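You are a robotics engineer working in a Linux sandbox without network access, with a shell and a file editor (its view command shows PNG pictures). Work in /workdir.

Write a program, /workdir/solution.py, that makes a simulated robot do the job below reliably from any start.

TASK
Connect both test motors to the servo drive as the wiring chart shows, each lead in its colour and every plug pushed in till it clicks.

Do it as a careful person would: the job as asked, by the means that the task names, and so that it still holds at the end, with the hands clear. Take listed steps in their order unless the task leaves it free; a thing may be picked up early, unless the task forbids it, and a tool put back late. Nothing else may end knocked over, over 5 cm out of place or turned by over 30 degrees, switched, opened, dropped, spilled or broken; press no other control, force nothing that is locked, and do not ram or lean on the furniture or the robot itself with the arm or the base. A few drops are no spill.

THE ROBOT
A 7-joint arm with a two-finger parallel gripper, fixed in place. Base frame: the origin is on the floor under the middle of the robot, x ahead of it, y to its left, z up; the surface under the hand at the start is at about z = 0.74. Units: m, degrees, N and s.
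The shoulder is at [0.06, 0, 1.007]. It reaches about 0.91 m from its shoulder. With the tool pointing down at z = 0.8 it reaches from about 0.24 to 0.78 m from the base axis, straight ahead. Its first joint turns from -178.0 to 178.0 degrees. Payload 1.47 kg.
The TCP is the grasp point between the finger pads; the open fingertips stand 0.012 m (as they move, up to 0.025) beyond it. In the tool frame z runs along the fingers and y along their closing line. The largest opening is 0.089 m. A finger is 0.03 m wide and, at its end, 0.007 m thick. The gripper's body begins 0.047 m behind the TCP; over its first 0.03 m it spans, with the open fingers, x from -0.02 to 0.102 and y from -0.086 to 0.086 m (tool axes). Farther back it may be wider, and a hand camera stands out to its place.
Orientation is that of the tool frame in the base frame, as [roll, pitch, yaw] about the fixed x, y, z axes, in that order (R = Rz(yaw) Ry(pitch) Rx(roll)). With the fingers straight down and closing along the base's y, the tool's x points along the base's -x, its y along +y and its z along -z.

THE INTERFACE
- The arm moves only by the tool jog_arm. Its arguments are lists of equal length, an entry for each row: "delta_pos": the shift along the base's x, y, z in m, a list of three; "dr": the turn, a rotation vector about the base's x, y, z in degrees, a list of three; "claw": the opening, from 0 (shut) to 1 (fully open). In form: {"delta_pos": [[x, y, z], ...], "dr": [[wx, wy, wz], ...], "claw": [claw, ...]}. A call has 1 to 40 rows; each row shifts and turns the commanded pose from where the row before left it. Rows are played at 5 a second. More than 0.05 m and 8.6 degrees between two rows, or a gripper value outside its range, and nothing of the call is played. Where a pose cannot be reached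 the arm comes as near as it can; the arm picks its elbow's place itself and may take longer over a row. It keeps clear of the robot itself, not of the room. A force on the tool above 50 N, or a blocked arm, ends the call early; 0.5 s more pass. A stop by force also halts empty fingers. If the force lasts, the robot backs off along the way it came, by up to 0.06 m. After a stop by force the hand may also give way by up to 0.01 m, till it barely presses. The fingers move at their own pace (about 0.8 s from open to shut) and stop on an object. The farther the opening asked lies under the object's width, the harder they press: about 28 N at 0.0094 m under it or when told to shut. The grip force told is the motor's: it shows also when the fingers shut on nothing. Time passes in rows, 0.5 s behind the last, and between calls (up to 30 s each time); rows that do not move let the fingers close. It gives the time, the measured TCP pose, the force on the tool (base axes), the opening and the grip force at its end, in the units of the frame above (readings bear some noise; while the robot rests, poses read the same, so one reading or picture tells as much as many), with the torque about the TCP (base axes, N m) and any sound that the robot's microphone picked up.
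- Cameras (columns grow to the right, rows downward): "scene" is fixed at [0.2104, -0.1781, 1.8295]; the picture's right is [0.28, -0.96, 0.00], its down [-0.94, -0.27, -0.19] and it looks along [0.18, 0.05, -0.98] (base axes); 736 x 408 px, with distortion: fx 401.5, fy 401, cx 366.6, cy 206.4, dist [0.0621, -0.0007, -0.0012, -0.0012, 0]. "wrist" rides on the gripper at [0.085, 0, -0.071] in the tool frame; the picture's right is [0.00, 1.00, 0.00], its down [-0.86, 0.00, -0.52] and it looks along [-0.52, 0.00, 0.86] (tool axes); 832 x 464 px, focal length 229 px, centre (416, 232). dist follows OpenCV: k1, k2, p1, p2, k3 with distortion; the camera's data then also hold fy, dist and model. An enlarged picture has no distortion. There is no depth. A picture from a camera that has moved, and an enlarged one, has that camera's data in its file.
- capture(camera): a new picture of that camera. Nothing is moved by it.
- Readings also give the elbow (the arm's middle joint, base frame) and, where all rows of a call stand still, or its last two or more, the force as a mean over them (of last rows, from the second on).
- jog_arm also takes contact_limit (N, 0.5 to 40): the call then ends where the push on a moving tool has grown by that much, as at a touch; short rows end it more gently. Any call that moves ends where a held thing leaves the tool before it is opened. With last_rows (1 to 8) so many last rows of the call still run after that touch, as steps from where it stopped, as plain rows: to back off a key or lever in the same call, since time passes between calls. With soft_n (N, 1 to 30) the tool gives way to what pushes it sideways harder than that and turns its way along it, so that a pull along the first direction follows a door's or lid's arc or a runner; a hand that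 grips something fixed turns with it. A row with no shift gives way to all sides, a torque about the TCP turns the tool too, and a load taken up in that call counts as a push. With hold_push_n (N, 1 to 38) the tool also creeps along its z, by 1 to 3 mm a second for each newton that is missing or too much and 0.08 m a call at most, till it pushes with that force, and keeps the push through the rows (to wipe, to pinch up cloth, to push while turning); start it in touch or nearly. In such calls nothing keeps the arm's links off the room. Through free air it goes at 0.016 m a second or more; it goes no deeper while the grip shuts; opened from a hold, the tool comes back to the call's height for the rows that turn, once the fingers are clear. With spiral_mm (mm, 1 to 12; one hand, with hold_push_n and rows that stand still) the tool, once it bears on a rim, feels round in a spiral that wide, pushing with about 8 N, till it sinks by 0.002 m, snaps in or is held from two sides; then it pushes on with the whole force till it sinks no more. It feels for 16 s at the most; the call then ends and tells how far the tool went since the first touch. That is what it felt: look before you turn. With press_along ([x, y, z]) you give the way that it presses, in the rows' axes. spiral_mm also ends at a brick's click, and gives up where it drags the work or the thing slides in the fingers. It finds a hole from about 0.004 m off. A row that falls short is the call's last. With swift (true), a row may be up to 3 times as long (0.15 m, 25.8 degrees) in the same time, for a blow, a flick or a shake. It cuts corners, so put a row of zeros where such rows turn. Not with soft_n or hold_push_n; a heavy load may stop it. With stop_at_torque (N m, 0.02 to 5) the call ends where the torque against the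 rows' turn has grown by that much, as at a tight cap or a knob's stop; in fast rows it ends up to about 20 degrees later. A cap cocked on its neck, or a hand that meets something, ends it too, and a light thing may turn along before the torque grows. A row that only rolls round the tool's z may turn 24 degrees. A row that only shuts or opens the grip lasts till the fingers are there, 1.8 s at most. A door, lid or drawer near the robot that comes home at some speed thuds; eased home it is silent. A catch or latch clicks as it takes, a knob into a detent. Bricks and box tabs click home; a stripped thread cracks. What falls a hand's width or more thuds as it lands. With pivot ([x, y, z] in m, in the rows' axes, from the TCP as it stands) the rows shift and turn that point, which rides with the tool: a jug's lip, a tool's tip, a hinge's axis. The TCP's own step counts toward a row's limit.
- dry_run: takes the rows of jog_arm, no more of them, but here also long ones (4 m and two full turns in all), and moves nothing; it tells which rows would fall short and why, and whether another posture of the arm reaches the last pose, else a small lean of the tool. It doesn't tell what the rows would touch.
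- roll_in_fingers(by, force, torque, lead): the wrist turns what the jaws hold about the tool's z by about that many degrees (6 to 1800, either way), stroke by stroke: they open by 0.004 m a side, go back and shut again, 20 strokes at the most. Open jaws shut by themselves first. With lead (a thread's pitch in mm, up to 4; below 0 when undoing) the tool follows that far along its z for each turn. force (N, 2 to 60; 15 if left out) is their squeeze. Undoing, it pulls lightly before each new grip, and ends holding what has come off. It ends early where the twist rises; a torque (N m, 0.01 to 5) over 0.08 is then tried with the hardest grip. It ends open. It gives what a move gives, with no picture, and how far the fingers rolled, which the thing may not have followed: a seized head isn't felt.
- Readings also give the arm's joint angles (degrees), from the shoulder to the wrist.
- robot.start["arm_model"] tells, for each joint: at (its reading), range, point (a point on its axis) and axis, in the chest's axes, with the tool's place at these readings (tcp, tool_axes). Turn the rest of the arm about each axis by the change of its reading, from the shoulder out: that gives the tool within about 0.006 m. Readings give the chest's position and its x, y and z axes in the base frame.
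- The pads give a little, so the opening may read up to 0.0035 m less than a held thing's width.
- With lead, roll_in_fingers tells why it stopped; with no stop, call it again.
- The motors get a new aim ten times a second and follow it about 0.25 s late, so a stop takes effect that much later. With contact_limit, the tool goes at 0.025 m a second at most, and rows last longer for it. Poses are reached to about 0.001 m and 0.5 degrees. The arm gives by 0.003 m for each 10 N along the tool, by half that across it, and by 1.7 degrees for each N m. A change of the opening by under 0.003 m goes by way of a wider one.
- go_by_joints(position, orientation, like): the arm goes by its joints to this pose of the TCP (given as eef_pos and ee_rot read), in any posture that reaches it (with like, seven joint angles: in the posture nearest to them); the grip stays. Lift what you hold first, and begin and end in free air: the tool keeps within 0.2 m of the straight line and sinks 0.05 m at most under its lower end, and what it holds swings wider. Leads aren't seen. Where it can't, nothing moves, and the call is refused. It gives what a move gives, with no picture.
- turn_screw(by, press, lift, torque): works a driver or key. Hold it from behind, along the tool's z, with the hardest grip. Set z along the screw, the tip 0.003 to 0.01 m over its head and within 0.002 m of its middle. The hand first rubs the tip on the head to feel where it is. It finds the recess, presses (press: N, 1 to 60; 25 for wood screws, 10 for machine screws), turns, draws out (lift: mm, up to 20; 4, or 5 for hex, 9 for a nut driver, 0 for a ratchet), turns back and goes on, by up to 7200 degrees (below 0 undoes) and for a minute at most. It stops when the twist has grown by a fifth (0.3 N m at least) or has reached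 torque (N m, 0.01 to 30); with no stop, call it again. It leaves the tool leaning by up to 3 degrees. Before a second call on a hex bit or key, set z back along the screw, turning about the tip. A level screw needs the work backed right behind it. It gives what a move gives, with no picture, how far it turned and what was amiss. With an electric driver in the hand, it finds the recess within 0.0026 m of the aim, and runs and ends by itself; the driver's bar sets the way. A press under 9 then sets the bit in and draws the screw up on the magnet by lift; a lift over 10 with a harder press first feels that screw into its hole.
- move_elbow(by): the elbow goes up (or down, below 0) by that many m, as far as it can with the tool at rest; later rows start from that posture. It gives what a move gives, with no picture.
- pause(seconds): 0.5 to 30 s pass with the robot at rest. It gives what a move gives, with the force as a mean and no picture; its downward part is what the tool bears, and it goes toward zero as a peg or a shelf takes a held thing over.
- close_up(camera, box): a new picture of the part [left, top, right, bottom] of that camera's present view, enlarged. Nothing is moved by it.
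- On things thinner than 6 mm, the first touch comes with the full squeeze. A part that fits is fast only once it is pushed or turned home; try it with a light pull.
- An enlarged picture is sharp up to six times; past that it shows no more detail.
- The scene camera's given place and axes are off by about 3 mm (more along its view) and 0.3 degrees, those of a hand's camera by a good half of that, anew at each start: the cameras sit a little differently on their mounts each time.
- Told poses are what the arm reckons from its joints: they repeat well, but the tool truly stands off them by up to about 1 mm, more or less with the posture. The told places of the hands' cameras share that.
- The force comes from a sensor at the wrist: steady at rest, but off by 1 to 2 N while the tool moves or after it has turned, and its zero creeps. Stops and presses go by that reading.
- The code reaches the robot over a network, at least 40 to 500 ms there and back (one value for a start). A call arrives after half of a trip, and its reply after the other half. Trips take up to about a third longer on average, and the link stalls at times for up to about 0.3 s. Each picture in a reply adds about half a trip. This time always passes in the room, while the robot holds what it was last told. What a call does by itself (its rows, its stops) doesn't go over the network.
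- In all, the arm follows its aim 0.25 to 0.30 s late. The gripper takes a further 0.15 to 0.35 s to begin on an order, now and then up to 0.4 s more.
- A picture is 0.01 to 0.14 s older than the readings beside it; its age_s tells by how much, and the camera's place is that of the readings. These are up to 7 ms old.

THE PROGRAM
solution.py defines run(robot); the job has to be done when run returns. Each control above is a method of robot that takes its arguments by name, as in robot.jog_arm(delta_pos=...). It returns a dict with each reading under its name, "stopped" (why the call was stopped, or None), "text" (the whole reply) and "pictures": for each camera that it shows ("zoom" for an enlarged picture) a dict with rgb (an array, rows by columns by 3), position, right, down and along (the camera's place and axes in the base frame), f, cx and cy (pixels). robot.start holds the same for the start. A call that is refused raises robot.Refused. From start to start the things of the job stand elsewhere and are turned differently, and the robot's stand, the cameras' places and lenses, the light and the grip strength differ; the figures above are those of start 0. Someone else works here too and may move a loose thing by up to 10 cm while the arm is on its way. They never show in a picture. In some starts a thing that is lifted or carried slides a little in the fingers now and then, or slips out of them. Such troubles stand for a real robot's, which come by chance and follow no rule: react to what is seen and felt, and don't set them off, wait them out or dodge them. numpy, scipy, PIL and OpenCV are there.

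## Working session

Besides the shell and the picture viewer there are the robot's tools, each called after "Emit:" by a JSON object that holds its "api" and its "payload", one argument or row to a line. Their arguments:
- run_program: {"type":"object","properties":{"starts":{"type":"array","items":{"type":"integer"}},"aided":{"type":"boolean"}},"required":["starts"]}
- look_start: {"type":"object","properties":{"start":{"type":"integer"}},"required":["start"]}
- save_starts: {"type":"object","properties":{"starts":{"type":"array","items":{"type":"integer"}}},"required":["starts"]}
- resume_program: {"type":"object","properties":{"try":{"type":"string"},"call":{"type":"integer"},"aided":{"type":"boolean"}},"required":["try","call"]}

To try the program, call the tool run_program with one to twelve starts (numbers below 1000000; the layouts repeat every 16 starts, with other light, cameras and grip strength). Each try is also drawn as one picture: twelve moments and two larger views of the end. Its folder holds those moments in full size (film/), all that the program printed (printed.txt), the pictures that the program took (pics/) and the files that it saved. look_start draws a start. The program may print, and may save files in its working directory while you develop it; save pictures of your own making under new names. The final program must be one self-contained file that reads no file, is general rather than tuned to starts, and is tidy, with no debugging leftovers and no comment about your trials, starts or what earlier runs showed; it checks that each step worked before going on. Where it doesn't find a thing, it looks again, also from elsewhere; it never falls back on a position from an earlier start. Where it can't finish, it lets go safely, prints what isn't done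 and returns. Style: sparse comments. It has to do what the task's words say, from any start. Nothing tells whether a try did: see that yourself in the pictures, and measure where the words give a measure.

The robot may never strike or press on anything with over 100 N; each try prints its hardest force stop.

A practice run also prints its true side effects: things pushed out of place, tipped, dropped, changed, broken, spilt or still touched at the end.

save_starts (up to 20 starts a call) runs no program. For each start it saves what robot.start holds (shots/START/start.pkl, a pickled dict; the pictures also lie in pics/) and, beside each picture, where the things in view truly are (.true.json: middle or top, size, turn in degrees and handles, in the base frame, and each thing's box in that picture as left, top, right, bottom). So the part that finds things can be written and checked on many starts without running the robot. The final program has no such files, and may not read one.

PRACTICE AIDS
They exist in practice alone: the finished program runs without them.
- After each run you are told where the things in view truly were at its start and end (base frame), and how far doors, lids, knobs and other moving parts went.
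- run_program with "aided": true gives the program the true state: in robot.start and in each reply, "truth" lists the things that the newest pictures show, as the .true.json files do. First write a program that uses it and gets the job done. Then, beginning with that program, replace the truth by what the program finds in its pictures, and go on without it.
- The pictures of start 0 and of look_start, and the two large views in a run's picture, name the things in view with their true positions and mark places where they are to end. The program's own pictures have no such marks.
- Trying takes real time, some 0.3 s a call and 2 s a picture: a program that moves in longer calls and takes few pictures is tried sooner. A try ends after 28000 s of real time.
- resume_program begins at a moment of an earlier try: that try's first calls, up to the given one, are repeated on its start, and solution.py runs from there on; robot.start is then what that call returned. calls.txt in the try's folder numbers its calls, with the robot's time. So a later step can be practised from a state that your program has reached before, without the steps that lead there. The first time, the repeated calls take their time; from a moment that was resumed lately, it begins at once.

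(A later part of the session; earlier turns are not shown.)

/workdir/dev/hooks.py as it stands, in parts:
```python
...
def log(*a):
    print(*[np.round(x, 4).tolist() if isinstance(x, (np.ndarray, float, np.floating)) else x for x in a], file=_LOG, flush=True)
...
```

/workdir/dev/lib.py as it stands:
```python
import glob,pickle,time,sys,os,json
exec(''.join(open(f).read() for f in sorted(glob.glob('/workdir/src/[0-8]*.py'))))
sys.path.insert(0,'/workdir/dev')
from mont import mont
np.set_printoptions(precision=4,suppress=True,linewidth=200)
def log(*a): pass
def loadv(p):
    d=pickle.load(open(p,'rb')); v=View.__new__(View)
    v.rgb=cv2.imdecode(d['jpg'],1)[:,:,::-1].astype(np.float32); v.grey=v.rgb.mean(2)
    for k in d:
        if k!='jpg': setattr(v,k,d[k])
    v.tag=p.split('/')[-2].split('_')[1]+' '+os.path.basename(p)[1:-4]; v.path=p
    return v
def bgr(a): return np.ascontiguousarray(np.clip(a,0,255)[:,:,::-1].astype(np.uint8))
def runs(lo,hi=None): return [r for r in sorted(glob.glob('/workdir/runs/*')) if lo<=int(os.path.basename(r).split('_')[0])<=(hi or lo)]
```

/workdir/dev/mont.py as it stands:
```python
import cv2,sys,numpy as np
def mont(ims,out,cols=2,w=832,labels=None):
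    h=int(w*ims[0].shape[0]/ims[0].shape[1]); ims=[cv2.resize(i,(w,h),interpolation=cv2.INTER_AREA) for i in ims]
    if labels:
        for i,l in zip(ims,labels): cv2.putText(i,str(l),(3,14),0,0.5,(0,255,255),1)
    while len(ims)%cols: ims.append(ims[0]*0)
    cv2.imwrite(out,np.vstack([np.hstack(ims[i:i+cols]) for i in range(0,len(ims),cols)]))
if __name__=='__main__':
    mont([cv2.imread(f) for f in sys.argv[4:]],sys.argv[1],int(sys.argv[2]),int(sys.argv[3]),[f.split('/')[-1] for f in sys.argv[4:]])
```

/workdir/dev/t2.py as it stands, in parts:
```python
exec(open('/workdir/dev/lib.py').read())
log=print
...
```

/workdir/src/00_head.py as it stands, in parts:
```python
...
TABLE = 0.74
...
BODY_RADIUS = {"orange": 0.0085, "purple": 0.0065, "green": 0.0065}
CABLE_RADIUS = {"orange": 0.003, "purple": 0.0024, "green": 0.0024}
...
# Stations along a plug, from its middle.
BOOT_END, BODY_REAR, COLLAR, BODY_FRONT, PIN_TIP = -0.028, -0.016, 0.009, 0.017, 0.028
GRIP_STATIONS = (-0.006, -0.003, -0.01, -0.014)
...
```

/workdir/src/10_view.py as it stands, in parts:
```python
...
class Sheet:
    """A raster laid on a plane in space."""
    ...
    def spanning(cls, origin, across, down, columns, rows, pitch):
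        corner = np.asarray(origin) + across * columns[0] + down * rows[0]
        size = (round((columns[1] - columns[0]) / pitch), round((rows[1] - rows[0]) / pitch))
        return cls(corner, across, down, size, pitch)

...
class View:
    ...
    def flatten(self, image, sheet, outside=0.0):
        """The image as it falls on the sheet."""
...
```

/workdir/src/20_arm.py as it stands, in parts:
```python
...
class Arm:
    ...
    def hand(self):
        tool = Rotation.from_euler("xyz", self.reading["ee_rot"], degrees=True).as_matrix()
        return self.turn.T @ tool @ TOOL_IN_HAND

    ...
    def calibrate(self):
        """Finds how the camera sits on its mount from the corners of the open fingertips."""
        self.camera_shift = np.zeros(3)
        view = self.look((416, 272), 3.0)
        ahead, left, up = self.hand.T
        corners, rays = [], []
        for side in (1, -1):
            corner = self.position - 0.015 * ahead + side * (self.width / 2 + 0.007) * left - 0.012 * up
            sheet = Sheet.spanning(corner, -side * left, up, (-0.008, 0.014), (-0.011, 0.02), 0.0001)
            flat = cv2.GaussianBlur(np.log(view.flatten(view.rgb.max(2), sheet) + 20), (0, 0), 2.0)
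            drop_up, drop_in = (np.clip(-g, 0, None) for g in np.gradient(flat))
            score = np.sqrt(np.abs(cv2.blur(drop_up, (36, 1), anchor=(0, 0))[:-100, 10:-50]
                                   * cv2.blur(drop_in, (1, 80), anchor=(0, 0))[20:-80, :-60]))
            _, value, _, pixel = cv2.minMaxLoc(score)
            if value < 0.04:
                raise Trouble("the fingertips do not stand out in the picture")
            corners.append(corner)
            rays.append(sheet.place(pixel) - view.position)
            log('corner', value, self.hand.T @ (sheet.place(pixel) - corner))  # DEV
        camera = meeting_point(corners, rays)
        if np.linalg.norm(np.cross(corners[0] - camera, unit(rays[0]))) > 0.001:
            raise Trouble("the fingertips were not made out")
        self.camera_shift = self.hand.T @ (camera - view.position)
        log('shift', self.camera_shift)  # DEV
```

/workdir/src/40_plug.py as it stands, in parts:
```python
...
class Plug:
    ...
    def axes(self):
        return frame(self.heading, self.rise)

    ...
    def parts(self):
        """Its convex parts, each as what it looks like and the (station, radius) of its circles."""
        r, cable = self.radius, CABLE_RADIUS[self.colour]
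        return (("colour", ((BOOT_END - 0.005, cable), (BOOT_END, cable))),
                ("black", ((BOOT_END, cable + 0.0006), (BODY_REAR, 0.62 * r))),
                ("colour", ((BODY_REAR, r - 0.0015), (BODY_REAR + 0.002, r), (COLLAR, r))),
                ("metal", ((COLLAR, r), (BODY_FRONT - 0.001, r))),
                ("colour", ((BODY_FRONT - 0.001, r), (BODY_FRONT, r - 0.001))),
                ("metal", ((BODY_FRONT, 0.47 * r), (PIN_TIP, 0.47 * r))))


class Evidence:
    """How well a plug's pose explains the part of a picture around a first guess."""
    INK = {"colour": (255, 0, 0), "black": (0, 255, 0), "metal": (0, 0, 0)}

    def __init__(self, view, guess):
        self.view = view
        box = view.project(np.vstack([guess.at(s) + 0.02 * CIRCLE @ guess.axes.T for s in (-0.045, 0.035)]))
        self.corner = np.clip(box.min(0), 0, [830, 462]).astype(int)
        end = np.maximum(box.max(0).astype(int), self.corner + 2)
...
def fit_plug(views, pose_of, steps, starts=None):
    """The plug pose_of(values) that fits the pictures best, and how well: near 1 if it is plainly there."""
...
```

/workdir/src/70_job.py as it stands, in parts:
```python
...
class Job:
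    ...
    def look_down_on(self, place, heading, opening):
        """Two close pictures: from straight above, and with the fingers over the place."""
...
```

Emit:
{"api": "run_program", "payload": {
  "starts": [3,4,5,6,7,8,9,10,11,12,15,17],
  "aided": true
}}

```text
start 3: the program crashed; ended at 109 s after 80 calls; force stops 0; side effects: none; picture: runs/011_start3/film.png
truly, at the start (base frame, m): purple brake lead middle [0.376, 0.158, 0.743]; purple plug middle [0.49, 0.209, 0.746], turned -85.0 degrees; purple plug middle [0.497, 0.13, 0.746], turned -85.0 degrees; orange power lead middle [0.395, 0.369, 0.744]; orange plug middle [0.516, 0.393, 0.748], turned -98.0 degrees; orange plug middle [0.505, 0.314, 0.748], turned -98.0 degrees; green encoder lead middle [0.404, 0.065, 0.743]; green plug middle [0.526, 0.095, 0.746], turned -94.0 degrees; green plug middle [0.517, 0.019, 0.746], turned -95.0 degrees; orange power lead middle [0.383, -0.016, 0.746]; orange plug middle [0.502, -0.042, 0.748], turned -120.0 degrees; orange plug middle [0.471, -0.102, 0.748], turned -117.0 degrees; green encoder lead middle [0.4, -0.373, 0.743]; green plug middle [0.504, -0.306, 0.746], turned -76.0 degrees; green plug middle [0.524, -0.383, 0.746], turned -76.0 degrees; purple brake lead middle [0.361, -0.178, 0.743]
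truly, at the end (base frame, m): purple brake lead middle [0.376, 0.158, 0.743]; purple plug middle [0.49, 0.209, 0.746], turned -85.0 degrees; purple plug middle [0.497, 0.13, 0.746], turned -85.0 degrees; orange power lead middle [0.395, 0.369, 0.744]; orange plug middle [0.516, 0.393, 0.748], turned -98.0 degrees; orange plug middle [0.505, 0.314, 0.748], turned -98.0 degrees; green encoder lead middle [0.404, 0.065, 0.743]; green plug middle [0.526, 0.095, 0.746], turned -94.0 degrees; green plug middle [0.517, 0.019, 0.746], turned -95.0 degrees; orange power lead middle [0.383, -0.016, 0.746]; orange plug middle [0.502, -0.042, 0.748], turned -120.0 degrees; purple brake lead middle [0.361, -0.178, 0.743]; wiring chart middle [0.813, 0.023, 0.873], turned -94.0 degrees
Looking again: 10 sockets were seen instead of 12.
Looking again: 11 sockets were seen instead of 12.
Traceback (most recent call last):
  File "solution.py", line 1234, in run
    _run(_Spy(robot))
    ~~~~^^^^^^^^^^^^^
  File "solution.py", line 1254, in _run
    job = Job(robot); job.prepare(); job.look_over()
                      ~~~~~~~~~~~^^
  File "solution.py", line 892, in prepare
    self.sockets = retry(self.look_at_sockets, [7, 10, 13])
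                   ~~~~~^^^^^^^^^^^^^^^^^^^^^^^^^^^^^^^^^^^
  File "solution.py", line 867, in retry
    return step(variants[-1])
  File "solution.py", line 919, in look_at_sockets
    sockets = map_sockets(views)
  File "solution.py", line 485, in map_sockets
    raise Trouble(f"{len(found)} sockets were seen instead of {len(TERMINALS)}")
<run_path>.Trouble: 11 sockets were seen instead of 12

start 4: the program ran to its end; ended at 95 s after 54 calls; force stops 0; side effects: none; picture: runs/011_start4/film.png
truly, at the start (base frame, m): purple brake lead middle [0.125, 0.609, 0.749]; purple plug middle [0.232, 0.668, 0.746], turned -81.0 degrees; purple plug middle [0.245, 0.589, 0.746], turned -81.0 degrees; orange power lead middle [0.113, 0.429, 0.744]; orange plug middle [0.115, 0.552, 0.748], turned -20.0 degrees; orange plug middle [0.19, 0.525, 0.748], turned -20.0 degrees; green encoder lead middle [0.238, 0.47, 0.743]; green plug middle [0.333, 0.558, 0.746], turned -74.0 degrees; green plug middle [0.354, 0.481, 0.746], turned -74.0 degrees; orange power lead middle [0.376, 0.334, 0.744]; orange plug middle [0.421, 0.449, 0.748], turned -40.0 degrees; orange plug middle [0.482, 0.397, 0.748], turned -40.0 degrees; green encoder lead middle [0.487, 0.169, 0.745]; green plug middle [0.597, 0.227, 0.746], turned -80.0 degrees; green plug middle [0.609, 0.148, 0.746], turned -80.0 degrees; purple brake lead middle [0.444, 0.198, 0.744]
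truly, at the end (base frame, m): purple brake lead middle [0.125, 0.609, 0.749]; purple plug middle [0.232, 0.668, 0.746], turned -81.0 degrees; purple plug middle [0.245, 0.589, 0.746], turned -81.0 degrees; orange power lead middle [0.113, 0.429, 0.744]; orange plug middle [0.115, 0.552, 0.748], turned -20.0 degrees; orange plug middle [0.19, 0.525, 0.748], turned -20.0 degrees; green encoder lead middle [0.238, 0.47, 0.743]; green plug middle [0.333, 0.558, 0.746], turned -74.0 degrees; green plug middle [0.354, 0.481, 0.746], turned -74.0 degrees; orange power lead middle [0.376, 0.334, 0.744]; orange plug middle [0.421, 0.449, 0.748], turned -40.0 degrees; orange plug middle [0.482, 0.397, 0.748], turned -40.0 degrees; green encoder lead middle [0.487, 0.169, 0.745]; green plug middle [0.597, 0.227, 0.746], turned -80.0 degrees; green plug middle [0.609, 0.148, 0.746], turned -80.0 degrees; purple brake lead middle [0.444, 0.198, 0.744]

start 5: the program ran to its end; ended at 73 s after 52 calls; force stops 0; side effects: none; picture: runs/011_start5/film.png
truly, at the start (base frame, m): purple brake lead middle [0.203, 0.445, 0.743]; purple plug middle [0.275, 0.548, 0.746], turned -53.0 degrees; purple plug middle [0.321, 0.483, 0.746], turned -56.0 degrees; orange power lead middle [0.13, 0.504, 0.746]; orange plug middle [0.165, 0.623, 0.748], turned -34.0 degrees; orange plug middle [0.23, 0.575, 0.748], turned -37.0 degrees; green encoder lead middle [0.336, 0.319, 0.743]; green plug middle [0.347, 0.442, 0.746], turned -24.0 degrees; green plug middle [0.42, 0.41, 0.746], turned -24.0 degrees; orange power lead middle [0.384, 0.174, 0.744]; orange plug middle [0.402, 0.296, 0.748], turned -28.0 degrees; orange plug middle [0.473, 0.259,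 0.748], turned -27.0 degrees; green encoder lead middle [0.505, 0.058, 0.745]; green plug middle [0.549, 0.173, 0.746], turned -40.0 degrees; green plug middle [0.612, 0.123, 0.746], turned -40.0 degrees; purple brake lead middle [0.48, 0.108, 0.743]
truly, at the end (base frame, m): purple brake lead middle [0.203, 0.445, 0.743]; purple plug middle [0.275, 0.548, 0.746], turned -53.0 degrees; purple plug middle [0.321, 0.483, 0.746], turned -56.0 degrees; orange power lead middle [0.13, 0.504, 0.746]; orange plug middle [0.165, 0.623, 0.748], turned -34.0 degrees; orange plug middle [0.23, 0.575, 0.748], turned -37.0 degrees; green encoder lead middle [0.336, 0.319, 0.743]; green plug middle [0.347, 0.442, 0.746], turned -24.0 degrees; green plug middle [0.42, 0.41, 0.746], turned -24.0 degrees; orange power lead middle [0.384, 0.174, 0.744]; orange plug middle [0.402, 0.296, 0.748], turned -28.0 degrees; orange plug middle [0.473, 0.259, 0.748], turned -27.0 degrees; green encoder lead middle [0.505, 0.058, 0.745]; green plug middle [0.549, 0.173, 0.746], turned -40.0 degrees; green plug middle [0.612, 0.123, 0.746], turned -40.0 degrees; purple brake lead middle [0.48, 0.108, 0.743]

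start 6: the program ran to its end; ended at 81 s after 54 calls; force stops 0; side effects: none; picture: runs/011_start6/film.png
truly, at the start (base frame, m): purple brake lead middle [0.329, 0.221, 0.743]; purple plug middle [0.451, 0.199, 0.746], turned -119.0 degrees; purple plug middle [0.412, 0.129, 0.746], turned -119.0 degrees; orange power lead middle [0.321, 0.285, 0.746]; orange plug middle [0.424, 0.354, 0.748], turned -74.0 degrees; orange plug middle [0.443, 0.278, 0.749], turned -76.0 degrees; green encoder lead middle [0.405, 0.09, 0.748]; green plug middle [0.516, 0.133, 0.746], turned -83.0 degrees; green plug middle [0.525, 0.053, 0.746], turned -83.0 degrees; orange power lead middle [0.403, -0.014, 0.744]; orange plug middle [0.525, -0.035, 0.748], turned -118.0 degrees; orange plug middle [0.487, -0.105, 0.748], turned -118.0 degrees; green encoder lead middle [0.356, -0.422, 0.743]; green plug middle [0.44, -0.329, 0.746], turned -61.0 degrees; green plug middle [0.479, -0.399, 0.746], turned -61.0 degrees; purple brake lead middle [0.397, -0.277, 0.743]
truly, at the end (base frame, m): purple brake lead middle [0.329, 0.221, 0.743]; purple plug middle [0.451, 0.199, 0.746], turned -119.0 degrees; purple plug middle [0.412, 0.129, 0.746], turned -119.0 degrees; orange power lead middle [0.321, 0.285, 0.746]; orange plug middle [0.424, 0.354, 0.748], turned -74.0 degrees; orange plug middle [0.443, 0.278, 0.749], turned -76.0 degrees; green encoder lead middle [0.405, 0.09, 0.748]; green plug middle [0.516, 0.133, 0.746], turned -83.0 degrees; green plug middle [0.525, 0.053, 0.746], turned -83.0 degrees; orange power lead middle [0.403, -0.014, 0.744]; orange plug middle [0.525, -0.035, 0.748], turned -118.0 degrees; orange plug middle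 [0.487, -0.105, 0.748], turned -118.0 degrees; green encoder lead middle [0.356, -0.422, 0.743]; green plug middle [0.44, -0.329, 0.746], turned -61.0 degrees; green plug middle [0.479, -0.399, 0.746], turned -61.0 degrees; purple brake lead middle [0.397, -0.277, 0.743]

start 7: the program ran to its end; ended at 87 s after 56 calls; force stops 0; side effects: none; picture: runs/011_start7/film.png
truly, at the start (base frame, m): purple brake lead middle [0.411, -0.003, 0.744]; purple plug middle [0.52, 0.043, 0.746], turned -88.0 degrees; purple plug middle [0.537, -0.031, 0.746], turned -88.0 degrees; orange power lead middle [0.397, 0.215, 0.744]; orange plug middle [0.516, 0.245, 0.748], turned -95.0 degrees; orange plug middle [0.51, 0.166, 0.748], turned -95.0 degrees; green encoder lead middle [0.42, -0.024, 0.743]; green plug middle [0.544, -0.001, 0.746], turned -99.0 degrees; green plug middle [0.528, -0.079, 0.746], turned -96.0 degrees; orange power lead middle [0.407, -0.124, 0.744]; orange plug middle [0.53, -0.132, 0.748], turned -113.0 degrees; orange plug middle [0.499, -0.206, 0.748], turned -113.0 degrees; green encoder lead middle [0.424, -0.534, 0.743]; green plug middle [0.516, -0.45, 0.746], turned -66.0 degrees; green plug middle [0.548, -0.523, 0.746], turned -66.0 degrees; purple brake lead middle [0.309, -0.239, 0.743]
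truly, at the end (base frame, m): purple brake lead middle [0.411, -0.003, 0.744]; purple plug middle [0.52, 0.043, 0.746], turned -88.0 degrees; purple plug middle [0.537, -0.031, 0.746], turned -88.0 degrees; orange power lead middle [0.397, 0.215, 0.744]; orange plug middle [0.516, 0.245, 0.748], turned -95.0 degrees; orange plug middle [0.51, 0.166, 0.748], turned -95.0 degrees; green encoder lead middle [0.42, -0.024, 0.743]; green plug middle [0.544, -0.001, 0.746], turned -99.0 degrees; green plug middle [0.528, -0.079, 0.746], turned -96.0 degrees; orange power lead middle [0.407, -0.124, 0.744]; orange plug middle [0.53, -0.132, 0.748], turned -113.0 degrees; orange plug middle [0.499, -0.206, 0.748], turned -113.0 degrees; green encoder lead middle [0.424, -0.534, 0.743]; green plug middle [0.516, -0.45, 0.746], turned -66.0 degrees; green plug middle [0.548, -0.523, 0.746], turned -66.0 degrees; purple brake lead middle [0.309, -0.239, 0.743]

start 8: the program ran to its end; ended at 86 s after 55 calls; force stops 0; side effects: none; picture: runs/011_start8/film.png
truly, at the start (base frame, m): purple brake lead middle [0.359, 0.194, 0.745]; purple plug middle [0.481, 0.171, 0.746], turned -119.0 degrees; purple plug middle [0.442, 0.101, 0.747], turned -121.0 degrees; orange power lead middle [0.394, 0.33, 0.744]; orange plug middle [0.514, 0.302, 0.748], turned -122.0 degrees; orange plug middle [0.472, 0.234, 0.748], turned -122.0 degrees; green encoder lead middle [0.419, 0.116, 0.743]; green plug middle [0.543, 0.113, 0.746], turned -110.0 degrees; green plug middle [0.515, 0.038, 0.746], turned -110.0 degrees; orange power lead middle [0.401, -0.076, 0.744]; orange plug middle [0.525, -0.074, 0.748], turned -108.0 degrees; orange plug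 middle [0.5, -0.15, 0.748], turned -108.0 degrees; green encoder lead middle [0.368, -0.463, 0.743]; green plug middle [0.469, -0.391, 0.746], turned -73.0 degrees; green plug middle [0.492, -0.467, 0.746], turned -73.0 degrees; purple brake lead middle [0.361, -0.241, 0.743]
truly, at the end (base frame, m): purple brake lead middle [0.359, 0.194, 0.745]; purple plug middle [0.481, 0.171, 0.746], turned -119.0 degrees; purple plug middle [0.442, 0.101, 0.747], turned -121.0 degrees; orange power lead middle [0.394, 0.33, 0.744]; orange plug middle [0.514, 0.302, 0.748], turned -122.0 degrees; orange plug middle [0.472, 0.234, 0.748], turned -122.0 degrees; green encoder lead middle [0.419, 0.116, 0.743]; green plug middle [0.543, 0.113, 0.746], turned -110.0 degrees; green plug middle [0.515, 0.038, 0.746], turned -110.0 degrees; orange power lead middle [0.401, -0.076, 0.744]; orange plug middle [0.525, -0.074, 0.748], turned -108.0 degrees; orange plug middle [0.5, -0.15, 0.748], turned -108.0 degrees; green encoder lead middle [0.368, -0.463, 0.743]; green plug middle [0.469, -0.391, 0.746], turned -73.0 degrees; green plug middle [0.492, -0.467, 0.746], turned -73.0 degrees; purple brake lead middle [0.361, -0.241, 0.743]

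start 9: the program ran to its end; ended at 78 s after 56 calls; force stops 0; side effects: none; picture: runs/011_start9/film.png
truly, at the start (base frame, m): purple brake lead middle [0.14, 0.37, 0.743]; purple plug middle [0.186, 0.485, 0.746], turned -41.0 degrees; purple plug middle [0.247, 0.433, 0.746], turned -41.0 degrees; orange power lead middle [0.024, 0.548, 0.744]; orange plug middle [0.11, 0.636, 0.748], turned -64.0 degrees; orange plug middle [0.146, 0.564, 0.748], turned -64.0 degrees; green encoder lead middle [0.319, 0.336, 0.743]; green plug middle [0.335, 0.459, 0.746], turned -26.0 degrees; green plug middle [0.406, 0.423, 0.746], turned -26.0 degrees; orange power lead middle [0.37, 0.241, 0.744]; orange plug middle [0.415, 0.358, 0.748], turned -36.0 degrees; orange plug middle [0.473, 0.307, 0.748], turned -41.0 degrees; green encoder lead middle [0.604, 0.042, 0.745]; green plug middle [0.628, 0.157, 0.747], turned -33.0 degrees; green plug middle [0.7, 0.127, 0.746], turned -30.0 degrees; purple brake lead middle [0.531, 0.099, 0.745]
truly, at the end (base frame, m): purple brake lead middle [0.14, 0.37, 0.743]; purple plug middle [0.186, 0.485, 0.746], turned -41.0 degrees; purple plug middle [0.247, 0.433, 0.746], turned -41.0 degrees; orange power lead middle [0.024, 0.548, 0.744]; orange plug middle [0.11, 0.636, 0.748], turned -64.0 degrees; orange plug middle [0.146, 0.564, 0.748], turned -64.0 degrees; green encoder lead middle [0.319, 0.336, 0.743]; green plug middle [0.335, 0.459, 0.746], turned -26.0 degrees; green plug middle [0.406, 0.423, 0.746], turned -26.0 degrees; orange power lead middle [0.37, 0.241, 0.744]; orange plug middle [0.415, 0.358, 0.748], turned -36.0 degrees; orange plug middle [0.473, 0.307, 0.748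], turned -41.0 degrees; green encoder lead middle [0.604, 0.042, 0.745]; green plug middle [0.628, 0.157, 0.747], turned -33.0 degrees; green plug middle [0.7, 0.127, 0.746], turned -30.0 degrees; purple brake lead middle [0.531, 0.099, 0.745]

start 10: the program crashed; ended at 133 s after 80 calls; force stops 0; side effects: none; picture: runs/011_start10/film.png
truly, at the start (base frame, m): purple brake lead middle [0.293, 0.158, 0.743]; purple plug middle [0.411, 0.199, 0.746], turned -90.0 degrees; purple plug middle [0.411, 0.119, 0.746], turned -90.0 degrees; orange power lead middle [0.35, 0.374, 0.744]; orange plug middle [0.463, 0.423, 0.748], turned -85.0 degrees; orange plug middle [0.469, 0.344, 0.748], turned -85.0 degrees; green encoder lead middle [0.39, 0.164, 0.746]; green plug middle [0.511, 0.174, 0.746], turned -104.0 degrees; green plug middle [0.491, 0.096, 0.746], turned -104.0 degrees; orange power lead middle [0.411, -0.046, 0.745]; orange plug middle [0.524, 0.005, 0.748], turned -85.0 degrees; orange plug middle [0.531, -0.075, 0.748], turned -85.0 degrees; green encoder lead middle [0.367, -0.389, 0.743]; green plug middle [0.445, -0.292, 0.746], turned -57.0 degrees; green plug middle [0.488, -0.36, 0.746], turned -57.0 degrees; purple brake lead middle [0.317, -0.118, 0.743]
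truly, at the end (base frame, m): purple brake lead middle [0.293, 0.158, 0.743]; purple plug middle [0.411, 0.199, 0.746], turned -90.0 degrees; orange power lead middle [0.35, 0.374, 0.744]; orange plug middle [0.463, 0.423, 0.748], turned -85.0 degrees; orange plug middle [0.469, 0.344, 0.748], turned -85.0 degrees; green encoder lead middle [0.39, 0.164, 0.746]; green plug middle [0.511, 0.174, 0.746], turned -104.0 degrees; green plug middle [0.491, 0.096, 0.746], turned -104.0 degrees; orange power lead middle [0.411, -0.046, 0.745]; orange plug middle [0.524, 0.005, 0.748], turned -85.0 degrees; orange plug middle [0.531, -0.075, 0.748], turned -85.0 degrees; green encoder lead middle [0.367, -0.389, 0.743]; green plug middle [0.445, -0.292, 0.746], turned -57.0 degrees; green plug middle [0.488, -0.36, 0.746], turned -57.0 degrees; purple brake lead middle [0.317, -0.118, 0.743]; purple plug middle [0.416, -0.043, 0.746], turned -72.0 degrees
Looking again: 11 sockets were seen instead of 12.
Looking again: 9 sockets were seen instead of 12.
Traceback (most recent call last):
  File "solution.py", line 1234, in run
    _run(_Spy(robot))
    ~~~~^^^^^^^^^^^^^
  File "solution.py", line 1254, in _run
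    job = Job(robot); job.prepare(); job.look_over()
                      ~~~~~~~~~~~^^
  File "solution.py", line 892, in prepare
    self.sockets = retry(self.look_at_sockets, [7, 10, 13])
                   ~~~~~^^^^^^^^^^^^^^^^^^^^^^^^^^^^^^^^^^^
  File "solution.py", line 867, in retry
    return step(variants[-1])
  File "solution.py", line 919, in look_at_sockets
    sockets = map_sockets(views)
  File "solution.py", line 485, in map_sockets
    raise Trouble(f"{len(found)} sockets were seen instead of {len(TERMINALS)}")
<run_path>.Trouble: 11 sockets were seen instead of 12

start 11: the program ran to its end; ended at 73 s after 54 calls; force stops 0; side effects: none; picture: runs/011_start11/film.png
truly, at the start (base frame, m): purple brake lead middle [0.394, 0.157, 0.743]; purple plug middle [0.504, 0.214, 0.746], turned -82.0 degrees; purple plug middle [0.516, 0.135, 0.746], turned -82.0 degrees; orange power lead middle [0.326, 0.374, 0.744]; orange plug middle [0.448, 0.355, 0.748], turned -118.0 degrees; orange plug middle [0.411, 0.284, 0.748], turned -118.0 degrees; green encoder lead middle [0.396, 0.038, 0.743]; green plug middle [0.513, 0.077, 0.746], turned -90.0 degrees; green plug middle [0.513, -0.003, 0.746], turned -90.0 degrees; orange power lead middle [0.415, -0.055, 0.75]; orange plug middle [0.538, -0.053, 0.748], turned -108.0 degrees; orange plug middle [0.513, -0.129, 0.748], turned -108.0 degrees; green encoder lead middle [0.414, -0.41, 0.743]; green plug middle [0.53, -0.365, 0.746], turned -88.0 degrees; green plug middle [0.533, -0.445, 0.746], turned -88.0 degrees; purple brake lead middle [0.292, -0.174, 0.743]
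truly, at the end (base frame, m): purple brake lead middle [0.394, 0.157, 0.743]; purple plug middle [0.504, 0.214, 0.746], turned -82.0 degrees; purple plug middle [0.516, 0.135, 0.746], turned -82.0 degrees; orange power lead middle [0.326, 0.374, 0.744]; orange plug middle [0.448, 0.355, 0.748], turned -118.0 degrees; orange plug middle [0.411, 0.284, 0.748], turned -118.0 degrees; green encoder lead middle [0.396, 0.038, 0.743]; green plug middle [0.513, 0.077, 0.746], turned -90.0 degrees; green plug middle [0.513, -0.003, 0.746], turned -90.0 degrees; orange power lead middle [0.415, -0.055, 0.75]; orange plug middle [0.538, -0.053, 0.748], turned -108.0 degrees; orange plug middle [0.513, -0.129, 0.748], turned -108.0 degrees; green encoder lead middle [0.414, -0.41, 0.743]; green plug middle [0.53, -0.365, 0.746], turned -88.0 degrees; green plug middle [0.533, -0.445, 0.746], turned -88.0 degrees; purple brake lead middle [0.292, -0.174, 0.743]

start 12: the program crashed; ended at 117 s after 80 calls; force stops 0; side effects: none; picture: runs/011_start12/film.png
truly, at the start (base frame, m): purple brake lead middle [0.172, 0.319, 0.744]; purple plug middle [0.264, 0.404, 0.747], turned -66.0 degrees; purple plug middle [0.298, 0.324, 0.746], turned -69.0 degrees; orange power lead middle [0.138, 0.486, 0.744]; orange plug middle [0.186, 0.6, 0.748], turned -42.0 degrees; orange plug middle [0.246, 0.546, 0.748], turned -42.0 degrees; green encoder lead middle [0.257, 0.412, 0.743]; green plug middle [0.332, 0.511, 0.746], turned -56.0 degrees; green plug middle [0.376, 0.444, 0.746], turned -55.0 degrees; orange power lead middle [0.367, 0.215, 0.744]; orange plug middle [0.445, 0.311, 0.748], turned -58.0 degrees; orange plug middle [0.488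, 0.243, 0.748], turned -58.0 degrees; green encoder lead middle [0.538, -0.024, 0.743]; green plug middle [0.597, 0.085, 0.746], turned -47.0 degrees; green plug middle [0.652, 0.026, 0.746], turned -47.0 degrees; purple brake lead middle [0.506, 0.118, 0.743]
truly, at the end (base frame, m): orange power lead middle [0.138, 0.486, 0.744]; orange plug middle [0.186, 0.6, 0.748], turned -42.0 degrees; orange plug middle [0.246, 0.546, 0.748], turned -42.0 degrees; green encoder lead middle [0.257, 0.412, 0.743]; green plug middle [0.332, 0.511, 0.746], turned -56.0 degrees; green plug middle [0.376, 0.444, 0.746], turned -55.0 degrees; orange power lead middle [0.367, 0.215, 0.744]; orange plug middle [0.445, 0.311, 0.748], turned -58.0 degrees; orange plug middle [0.488, 0.243, 0.748], turned -58.0 degrees; green encoder lead middle [0.538, -0.024, 0.743]; green plug middle [0.597, 0.085, 0.746], turned -47.0 degrees; green plug middle [0.652, 0.026, 0.746], turned -47.0 degrees; purple brake lead middle [0.506, 0.118, 0.743]; purple plug middle [0.575, 0.221, 0.746], turned -52.0 degrees; purple plug middle [0.624, 0.158, 0.746], turned -52.0 degrees
Looking again: 11 sockets were seen instead of 12.
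Looking again: 6 sockets were seen instead of 12.
Traceback (most recent call last):
  File "solution.py", line 1234, in run
    _run(_Spy(robot))
    ~~~~^^^^^^^^^^^^^
  File "solution.py", line 1254, in _run
    job = Job(robot); job.prepare(); job.look_over()
                      ~~~~~~~~~~~^^
  File "solution.py", line 892, in prepare
    self.sockets = retry(self.look_at_sockets, [7, 10, 13])
                   ~~~~~^^^^^^^^^^^^^^^^^^^^^^^^^^^^^^^^^^^
  File "solution.py", line 867, in retry
    return step(variants[-1])
  File "solution.py", line 919, in look_at_sockets
    sockets = map_sockets(views)
  File "solution.py", line 485, in map_sockets
    raise Trouble(f"{len(found)} sockets were seen instead of {len(TERMINALS)}")
<run_path>.Trouble: 11 sockets were seen instead of 12

start 15: the program ran to its end; ended at 81 s after 55 calls; force stops 0; side effects: none; picture: runs/011_start15/film.png
truly, at the start (base frame, m): purple brake lead middle [0.346, 0.194, 0.744]; purple plug middle [0.471, 0.201, 0.747], turned -106.0 degrees; purple plug middle [0.447, 0.12, 0.746], turned -108.0 degrees; orange power lead middle [0.398, 0.247, 0.746]; orange plug middle [0.493, 0.325, 0.748], turned -69.0 degrees; orange plug middle [0.521, 0.25, 0.748], turned -69.0 degrees; green encoder lead middle [0.409, -0.02, 0.743]; green plug middle [0.512, 0.049, 0.746], turned -75.0 degrees; green plug middle [0.533, -0.029, 0.746], turned -75.0 degrees; orange power lead middle [0.342, -0.104, 0.746]; orange plug middle [0.461, -0.07, 0.749], turned -92.0 degrees; orange plug middle [0.456, -0.151, 0.748], turned -93.0 degrees; green encoder lead middle [0.391, -0.431, 0.743]; green plug middle [0.504, -0.38, 0.746], turned -85.0 degrees; green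 plug middle [0.512, -0.46, 0.746], turned -85.0 degrees; purple brake lead middle [0.362, -0.28, 0.743]
truly, at the end (base frame, m): purple brake lead middle [0.346, 0.194, 0.744]; purple plug middle [0.471, 0.201, 0.747], turned -106.0 degrees; purple plug middle [0.447, 0.12, 0.746], turned -108.0 degrees; orange power lead middle [0.398, 0.247, 0.746]; orange plug middle [0.493, 0.325, 0.748], turned -69.0 degrees; orange plug middle [0.521, 0.25, 0.748], turned -69.0 degrees; green encoder lead middle [0.409, -0.02, 0.743]; green plug middle [0.512, 0.049, 0.746], turned -75.0 degrees; green plug middle [0.533, -0.029, 0.746], turned -75.0 degrees; orange power lead middle [0.342, -0.104, 0.746]; orange plug middle [0.461, -0.07, 0.749], turned -92.0 degrees; orange plug middle [0.456, -0.151, 0.748], turned -93.0 degrees; green encoder lead middle [0.391, -0.431, 0.743]; green plug middle [0.504, -0.38, 0.746], turned -85.0 degrees; green plug middle [0.512, -0.46, 0.746], turned -85.0 degrees; purple brake lead middle [0.362, -0.28, 0.743]

start 17: the program ran to its end; ended at 89 s after 56 calls; force stops 0; side effects: none; picture: runs/011_start17/film.png
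truly, at the start (base frame, m): purple brake lead middle [0.093, 0.535, 0.743]; purple plug middle [0.193, 0.609, 0.746], turned -73.0 degrees; purple plug middle [0.217, 0.532, 0.746], turned -73.0 degrees; orange power lead middle [0.005, 0.651, 0.744]; orange plug middle [0.108, 0.719, 0.748], turned -76.0 degrees; orange plug middle [0.128, 0.641, 0.748], turned -76.0 degrees; green encoder lead middle [0.239, 0.356, 0.744]; green plug middle [0.3, 0.467, 0.746], turned -48.0 degrees; green plug middle [0.354, 0.4, 0.747], turned -49.0 degrees; orange power lead middle [0.296, 0.321, 0.745]; orange plug middle [0.402, 0.387, 0.748], turned -77.0 degrees; orange plug middle [0.418, 0.309, 0.748], turned -77.0 degrees; green encoder lead middle [0.445, 0.076, 0.743]; green plug middle [0.521, 0.175, 0.746], turned -55.0 degrees; green plug middle [0.564, 0.108, 0.746], turned -57.0 degrees; purple brake lead middle [0.484, 0.176, 0.744]
truly, at the end (base frame, m): purple brake lead middle [0.093, 0.535, 0.743]; purple plug middle [0.193, 0.609, 0.746], turned -73.0 degrees; purple plug middle [0.217, 0.532, 0.746], turned -73.0 degrees; orange power lead middle [0.005, 0.651, 0.744]; orange plug middle [0.108, 0.719, 0.748], turned -76.0 degrees; orange plug middle [0.128, 0.641, 0.748], turned -76.0 degrees; green encoder lead middle [0.239, 0.356, 0.744]; green plug middle [0.3, 0.467, 0.746], turned -48.0 degrees; green plug middle [0.354, 0.4, 0.747], turned -49.0 degrees; orange power lead middle [0.296, 0.321, 0.745]; orange plug middle [0.402, 0.387, 0.748], turned -77.0 degrees; orange plug middle [0.418, 0.309, 0.748], turned -77.0 degrees; green encoder lead middle [0.445, 0.076, 0.743]; green plug middle [0.521, 0.175, 0.746], turned -55.0 degrees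; green plug middle [0.564, 0.108, 0.746], turned -57.0 degrees; purple brake lead middle [0.484, 0.176, 0.744]
```

```bash
cd /workdir && cat > /tmp/a.py <<'E'
import glob,re,numpy as np
np.set_printoptions(precision=1,suppress=True,linewidth=200)
for r in sorted(glob.glob('runs/01[01]_*')):
    L=open(r+'/log.txt').read().split('\n')
    sh=[eval(l[6:]) for l in L if l.startswith('shift')]
    so=np.array([eval(l[7:l.index(']')+1]) for l in L if l.startswith('socket')])[:12]
    ex=[eval(l[l.index('err mm')+7:l.index(' yaw')]) for l in L if 'examine' in l and 'err mm' in l][:4]
    ex=np.array([e for e in ex if max(map(abs,e))<10]).reshape(-1,3)
    print(r[5:], 'shift',np.array(sh)*1000,'sock z-782 %.1f sd %.1f'%(np.median(so[:,2])*1000-782, so[:,2].std()*1000),'x %.1f..%.1f'%(so[0,0]*1000,so[-1,0]*1000),'plug',ex.mean(0) if len(ex) else '', ex.std(0) if len(ex) else '')
E
python3 /tmp/a.py; for s in 3 10 12; do echo == $s; grep '^socket\|^front' runs/011_start$s/log.txt | head -16 | tr '\n' ';'; done
```

```text
010_start0 shift [[-1.1  1.   0.6]] sock z-782 -2.5 sd 0.5 x -1.6..1.5 plug [ 0.6 -0.1 -1.7] [0.  0.3 0.2]
011_start10 shift [[-0.1  0.7 -4.8]] sock z-782 -2.9 sd 5.9 x -3.7..-7.5 plug  
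011_start11 shift [[ 3.1 -0.  -3.4]] sock z-782 -2.8 sd 0.5 x 3.8..0.8 plug [ 0.4  0.4 -1.8] [0.6 0.7 0.3]
011_start12 shift [[-0.9  1.  -0.4]] sock z-782 -2.9 sd 5.5 x -3.2..1.0 plug  
011_start15 shift [[-0.6 -0.9 -3.6]] sock z-782 -3.2 sd 0.5 x -0.6..-0.6 plug [ 1.1  0.3 -1.1] [0.2 0.3 0.2]
011_start17 shift [[ 0.3  0.8 -0.4]] sock z-782 -2.9 sd 0.2 x 2.6..5.1 plug [ 0.4 -0.2 -1.5] [0.3 0.2 0.4]
011_start3 shift [[ 0.7  0.9 -3.5]] sock z-782 -2.6 sd 5.1 x -5.5..-2.9 plug  
011_start4 shift [[ 1.9 -0.9 -4.1]] sock z-782 -1.9 sd 0.6 x 1.5..-0.3 plug [ 1.1 -0.2 -0.4] [0.4 0.4 0.2]
011_start5 shift [[ 0.9  1.2 -7. ]] sock z-782 -2.6 sd 0.5 x 2.1..-3.9 plug [ 1.2 -1.2 -0.9] [0.3 0.2 0.5]
011_start6 shift [[ 2.6 -0.5 -3.9]] sock z-782 -2.7 sd 0.5 x 5.3..0.7 plug [ 0.8  0.5 -0.9] [0.4 0.2 0.3]
011_start7 shift [[ 0.9 -0.3 -1.8]] sock z-782 -2.8 sd 0.4 x 3.1..0.5 plug [-0.4 -0.5 -1.5] [0.3 0.2 0.5]
011_start8 shift [[ 0.2 -0.2 -1.9]] sock z-782 -2.0 sd 0.2 x -0.3..-0.4 plug [-0.  -0.8 -0.8] [0.3 0.4 0.2]
011_start9 shift [[ 0.5  2.3 -2.3]] sock z-782 -2.2 sd 0.9 x 3.3..0.2 plug [ 0.2 -0.4 -1.6] [0.3 0.4 0.7]
== 3
front 163.6663055419922 [0.5906, -0.0166, 0.74] 0.1522 0.753;front 140.39840698242188 [0.5902, -0.0662, 0.74] -0.3478 0.639;socket [-0.0055, 0.3299, 0.7975] 4 0.0104;socket [-0.0014, 0.2879, 0.7785] 2 0.0002;socket [-0.0016, 0.178, 0.7795] 3 0.0003;socket [-0.0014, 0.1278, 0.7795] 3 0.0001;socket [-0.0011, 0.0779, 0.7794] 3 0.0001;socket [-0.0005, 0.0281, 0.779] 3 0.0002;socket [0.0, -0.0221, 0.7788] 3 0.0001;socket [-0.0002, -0.072, 0.7794] 3 0.0003;socket [0.0001, -0.182, 0.7797] 3 0.0002;socket [0.0006, -0.2319, 0.7795] 3 0.0002;socket [0.0013, -0.2818, 0.779] 2 0.0001;socket [-0.0029, 0.3881, 0.7796] 2 0.0001;socket [-0.008, 0.3305, 0.7986] 4 0.0101;socket [-0.002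, 0.2882, 0.7792] 3 0.0001;== 10
front 193.3842010498047 [0.5938, 0.0337, 0.74] -0.2511 0.759;front 197.4700927734375 [0.5938, 0.0337, 0.74] -0.2511 0.759;socket [-0.0037, 0.3372, 0.7793] 2 0.0001;socket [-0.0036, 0.2873, 0.7791] 2 0.0001;socket [-0.0035, 0.2374, 0.7791] 3 0.0002;socket [0.0072, 0.1901, 0.7744] 2 0.0149;socket [-0.003, 0.1274, 0.7788] 3 0.0002;socket [-0.0032, 0.0774, 0.7791] 3 0.0003;socket [-0.003, 0.0274, 0.779] 3 0.0002;socket [-0.0031, -0.0226, 0.7791] 3 0.0001;socket [-0.0031, -0.0726, 0.7793] 3 0.0003;socket [-0.0032, -0.1225, 0.7795] 3 0.0002;socket [-0.0033, -0.2323, 0.7795] 3 0.0002;socket [-0.0075, -0.2873, 0.7995] 4 0.0141;socket [-0.0033, -0.3319, 0.7797] 2 0.0;socket [-0.0025, 0.3357, 0.7854] 3 0.0098;== 12
front 181.5699005126953 [0.4957, 0.4121, 0.74] 44.6938 0.744;front 167.07339477539062 [0.4957, 0.4121, 0.74] 44.6938 0.744;socket [-0.0032, 0.332, 0.7796] 2 0.0002;socket [-0.0068, 0.2758, 0.799] 4 0.0129;socket [-0.0024, 0.2322, 0.7792] 3 0.0003;socket [-0.0015, 0.1223, 0.7791] 3 0.0004;socket [-0.0013, 0.0723, 0.7791] 3 0.0003;socket [-0.0011, 0.0223, 0.7793] 3 0.0003;socket [-0.0008, -0.0276, 0.7791] 3 0.0004;socket [-0.0, -0.0777, 0.7789] 3 0.0001;socket [0.0002, -0.1278, 0.7788] 3 0.0001;socket [0.0005, -0.238, 0.7791] 3 0.0002;socket [0.0006, -0.2881, 0.7794] 2 0.0001;socket [0.001, -0.338, 0.7793] 2 0.0001;socket [-0.0016, 0.3304, 0.7857] 3 0.0099;socket [-0.0071, 0.2763, 0.7967] 5 0.0121;
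```

```bash
cd /workdir && cat > /tmp/a.py <<'E'
exec(open('/workdir/dev/lib.py').read())
# average top views of plugs in plug frame
acc={}
for r in runs(11):
    fs=sorted(glob.glob(r+'/v*look_down_on.pkl'))
    L=[l for l in open(r+'/log.txt') if 'examine' in l and 'err' in l]
    for k,l in enumerate(L):
        if 2*k+1>=len(fs): break
        vs=[loadv(f) for f in fs[2*k:2*k+2]]
        for v in vs: v.position=v.position+v.hand@[-0.0007,0,0.0026]
        c=np.array(eval(l[l.index('['):l.index(']')+1])); h,rise=map(float,l[l.index(']')+1:].split()[:2])
        T=[t for t in vs[0].truth if 'plug' in t['name']]
        t=min(T,key=lambda t:np.linalg.norm(vs[0].turn.T@(np.array(t['centre'])-vs[0].origin)-c))
        col=t['name'].split()[0]
        if t['tilt']!=90: continue
        c[2]=TABLE+BODY_RADIUS[col]
        p,s=fit_plug(vs[:1],lambda v:Plug(col,c+[v[0],v[1],0],h+v[2]),(0.001,0.001,2))
        tc=vs[0].turn.T@(np.array(t['centre'])-vs[0].origin)
        sh=Sheet.spanning(p.centre,p.axes[:,0],p.axes[:,1],(-0.04,0.04),(-0.014,0.014),0.0001)
        acc.setdefault(col,[]).append(([v.flatten(v.rgb,sh) for v in vs],(p.centre-tc)@p.axes,s,t['size']))
rows=[]
for col,a in acc.items():
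    print(col,len(a),np.mean([x[1] for x in a],0),a[0][3])
    ims=[bgr(np.median([x[0][k] for x in a],0)) for k in (0,1)]
    for im in ims:
        for mm in range(-40,41,2): cv2.line(im,(400+mm*10,0),(400+mm*10,16 if mm%10==0 else 7),(0,0,0))
        for mm in range(-14,15,1): cv2.line(im,(0,140+mm*10),(16 if mm%5==0 else 7,140+mm*10),(0,0,0))
    for look,circles in Plug(col,np.zeros(3),0).parts():
        for s,rr in circles:
            for sg in (1,-1): cv2.circle(ims[0],(int(400+s*1e4),int(140+sg*rr*1e4)),2,(255,255,0),-1)
    rows.append(np.hstack(ims))
cv2.imwrite('/workdir/v/a.png',np.vstack(rows))
E
python3 /tmp/a.py
```

```text
orange 20 [-0.0002 -0.0004  0.0005] [0.017, 0.017, 0.056]
green 13 [-0.     -0.0005  0.0005] [0.013, 0.013, 0.056]
```

View /workdir/v/a.png

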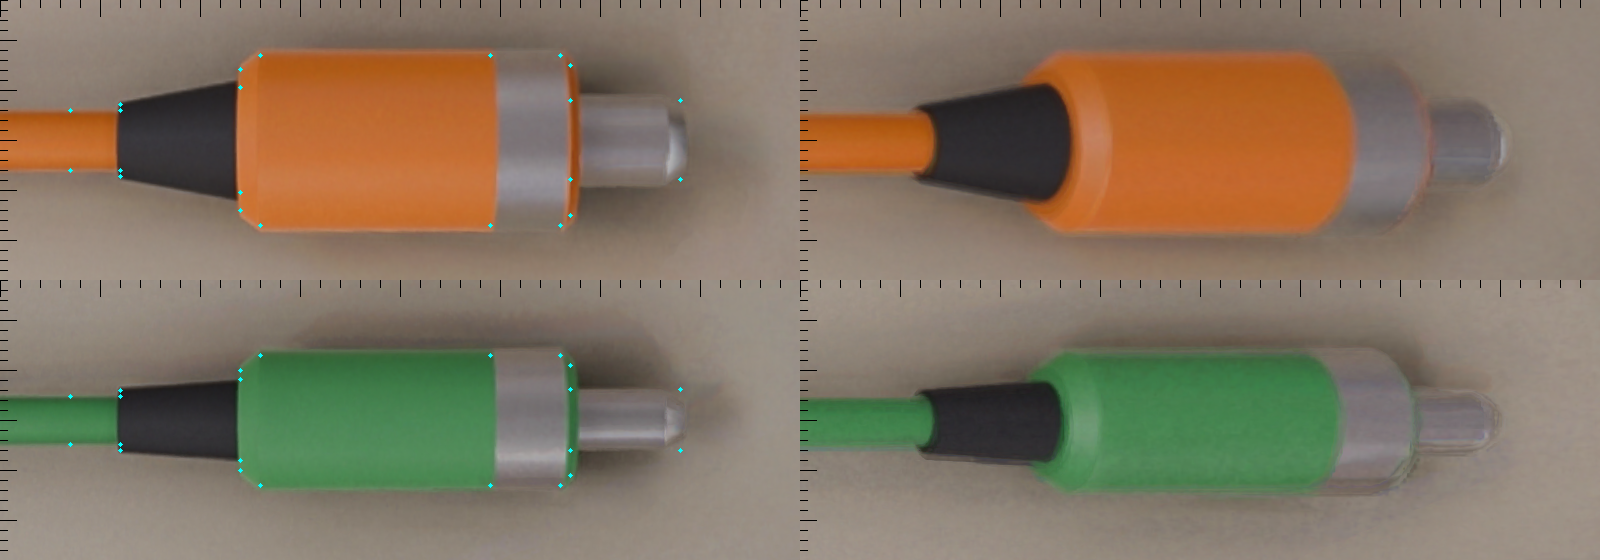

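```bash
cd /workdir && python3 - <<'E'
import re
p='src/40_plug.py'; s=open(p).read()
a=s.index('        r, cable = self.radius, CABLE_RADIUS[self.colour]'); b=s.index('class Evidence')
s=s[:a]+'''        r, cable = self.radius + 0.0005, CABLE_RADIUS[self.colour]
        return (("colour", ((BOOT_END - 0.005, cable), (BOOT_END, cable))),
                ("black", ((BOOT_END, cable + 0.0007), (BODY_REAR, r - 0.003))),
                ("colour", ((BODY_REAR, r - 0.0018), (BODY_REAR + 0.002, r), (COLLAR, r))),
                ("metal", ((COLLAR, r), (BODY_FRONT - 0.001, r))),
                ("metal", ((BODY_FRONT, 0.47 * r), (PIN_TIP, 0.47 * r))))


'''+s[b:]
open(p,'w').write(s)
p='src/00_head.py'; s=open(p).read()
s=s.replace('-0.028, -0.016, 0.009, 0.017, 0.028','-0.028, -0.016, 0.0094, 0.0175, 0.028')
open(p,'w').write(s)
p='src/20_arm.py'; s=open(p).read()
s=s.replace('self.position - 0.015 * ahead + side * (self.width / 2 + 0.007) * left - 0.012 * up','self.position - 0.0157 * ahead + side * (self.width / 2 + 0.007) * left - 0.0094 * up')
open(p,'w').write(s)
E
cat > /tmp/a.py <<'E'
exec(open('/workdir/dev/lib.py').read())
E=[]
for r in runs(11):
    fs=sorted(glob.glob(r+'/v*look_down_on.pkl'))
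    L=[l for l in open(r+'/log.txt') if 'examine' in l and 'err' in l]
    for k,l in enumerate(L):
        if 2*k+1>=len(fs): break
        vs=[loadv(f) for f in fs[2*k:2*k+2]]
        for v in vs: v.position=v.position+v.hand@[-0.0007,0,0.0026]
        c=np.array(eval(l[l.index('['):l.index(']')+1])); h,rise=map(float,l[l.index(']')+1:].split()[:2])
        T=[t for t in vs[0].truth if 'plug' in t['name']]
        t=min(T,key=lambda t:np.linalg.norm(vs[0].turn.T@(np.array(t['centre'])-vs[0].origin)-c))
        col=t['name'].split()[0]
        if t['tilt']!=90: continue
        c[2]=TABLE+BODY_RADIUS[col]
        p,s=fit_plug(vs,lambda v:Plug(col,c+v[:3],h+v[3],v[4]),(0.002,0.002,0.002,5,4))
        tc=vs[0].turn.T@(np.array(t['centre'])-vs[0].origin); tc[2]=c[2]
        E.append([col=='orange',*((p.centre-tc)@p.axes*1000),p.rise,s])
E=np.array(E)
for o in (0,1): print(E[E[:,0]==o].mean(0),E[E[:,0]==o].std(0))
r=runs(10)[0]
L=[l for l in open(r+'/log.txt') if 'inhand' in l]
for f,l in list(zip(sorted(glob.glob(r+'/v*in_hand.pkl')),L))[:24]:
    v=loadv(f); v.position=v.position+v.hand@[-0.0007,0,0.0026]
    c=np.array(eval(l[l.index('['):l.index(']')+1]))+[0,0,0.002]; h,rise=map(float,l[l.index(']')+1:].split()[:2])
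    T=[t for t in v.truth if 'plug' in t['name']]
    t=min(T,key=lambda t:np.linalg.norm(v.turn.T@(np.array(t['centre'])-v.origin)-c)); col=t['name'].split()[0]
    tc=v.turn.T@(np.array(t['centre'])-v.origin)
    if np.linalg.norm(tc-c)>0.01: continue
    p,s=fit_plug([v],lambda x:Plug(col,c+x[:3],h,rise+x[3]),(0.002,0.001,0.002,3))
    print(col,np.round((p.centre-tc)*1000,1),round(p.rise,1),t['tilt']-90,round(s,2))
E
python3 /tmp/a.py
```

```text
[ 0.     -0.2181 -0.3605  0.2987 -0.0929  0.8608] [0.     0.5747 0.7252 0.4645 0.4367 0.0211]
[ 1.     -0.4299 -0.2646 -0.212  -0.8766  0.7583] [0.     0.6424 0.6361 0.6315 0.593  0.1427]
orange [ 2.  -0.4 -1.8] 0.3 0 0.75
orange [ 2.2 -0.8 -2.1] -0.0 -1 0.75
orange [ 1.9 -0.5 -1.4] 3.7 3 0.76
green [ 1.3 -0.4 -1.8] -1.0 -2 0.81
green [ 1.1  0.2 -1.4] -0.1 -1 0.82
green [ 0.8 -0.5 -1.1] -0.7 -1 0.82
green [ 0.6 -0.7 -0.7] -0.5 -1 0.81
green [ 3.2 -0.7 -2.5] -1.2 -3 0.8
green [ 2.7 -0.8 -1.8] -0.6 -2 0.79
green [ 2.7 -0.3 -1.6] -0.2 -2 0.8
green [ 2.2 -0.7 -2.1] -0.3 -1 0.8
purple [ 1.5  0.1 -2.2] -1.0 -2 0.77
purple [ 2.1  0.4 -1.4] 0.3 -1 0.77
green [ 3.6 -0.8 -4. ] -0.5 -2 0.77
purple [ 1.4  0.5 -1.3] 0.0 -1 0.8
orange [ 3.1  0.2 -3.3] 0.4 0 0.65
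```

```bash
cd /workdir/runs/010_start0 && python3 ../../dev/mont.py /workdir/v/a.png 2 950 s0032.jpg s0071.jpg s0108.jpg s0174.jpg s0221.jpg s0263.jpg s0294.jpg s0472.jpg; grep 'WORK\|TROUB\|pull' log.txt | cut -c1-90 | head -32
```

```text
WORK purple right BRK [-0.177, -0.1485, 0.7465] 0.0
WORK orange right PWR [-0.0825, -0.117, 0.7485] -6.0
WORK green right ENC [-0.1245, -0.4005, 0.7465] -144.0
TROUBLE it is no longer where it was seen
WORK orange X4 [-0.0675, -0.033, 0.7485] 36.0
WORK green X5 [-0.111, 0.0225, 0.7465] 6.0
TROUBLE it did not go in as it was held
WORK green X3 [-0.0765, -0.117, 0.7465] 0.0
WORK purple left BRK [-0.09, 0.228, 0.7465] 12.0
WORK green left ENC [-0.12, 0.1035, 0.7465] 36.0
WORK purple X1 [-0.0705, 0.15, 0.7465] -18.0
WORK orange left PWR [-0.075, 0.3585, 0.7485] 18.0
WORK orange X2 [-0.0465, 0.2835, 0.7485] 12.0
TROUBLE its cable offers no free hold
WORK purple X6 [-0.165, -0.12, 0.7465] 60.0
   pull 0.0179 9 0.0074 [-0.0996, 0.0333] [-0.223, -0.1636, 0.7465] 10.459 0.042
WORK purple X6 [-0.291, -0.0885, 0.7465] 102.0
TROUBLE it did not go in as it was held
WORK purple X6 [-0.0765, -0.1275, 0.7465] 12.0
TROUBLE it did not go in as it was held
WORK green right ENC [-0.0855, -0.3795, 0.7465] 24.0
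WORK purple X6 [-0.075, -0.129, 0.7465] 12.0
TROUBLE it did not go in as it was held
WORK purple X6 [-0.0765, -0.129, 0.7465] 12.0
TROUBLE it did not go in as it was held
WORK green X5 [-0.0915, -0.2715, 0.7465] 18.0
   pull 0.0137 15 0.0045 [-0.134, -0.0162] [-0.2199, -0.3086, 0.7465] 11.5551 0.0232
WORK green X5 [-0.066, -0.3045, 0.7465] 24.0
TROUBLE it did not go in as it was held
WORK green X5 [-0.1245, -0.1005, 0.7465] 90.0
TROUBLE it did not go in as it was held
WORK green X5 [-0.0855, -0.0705, 0.7465] 72.0
```

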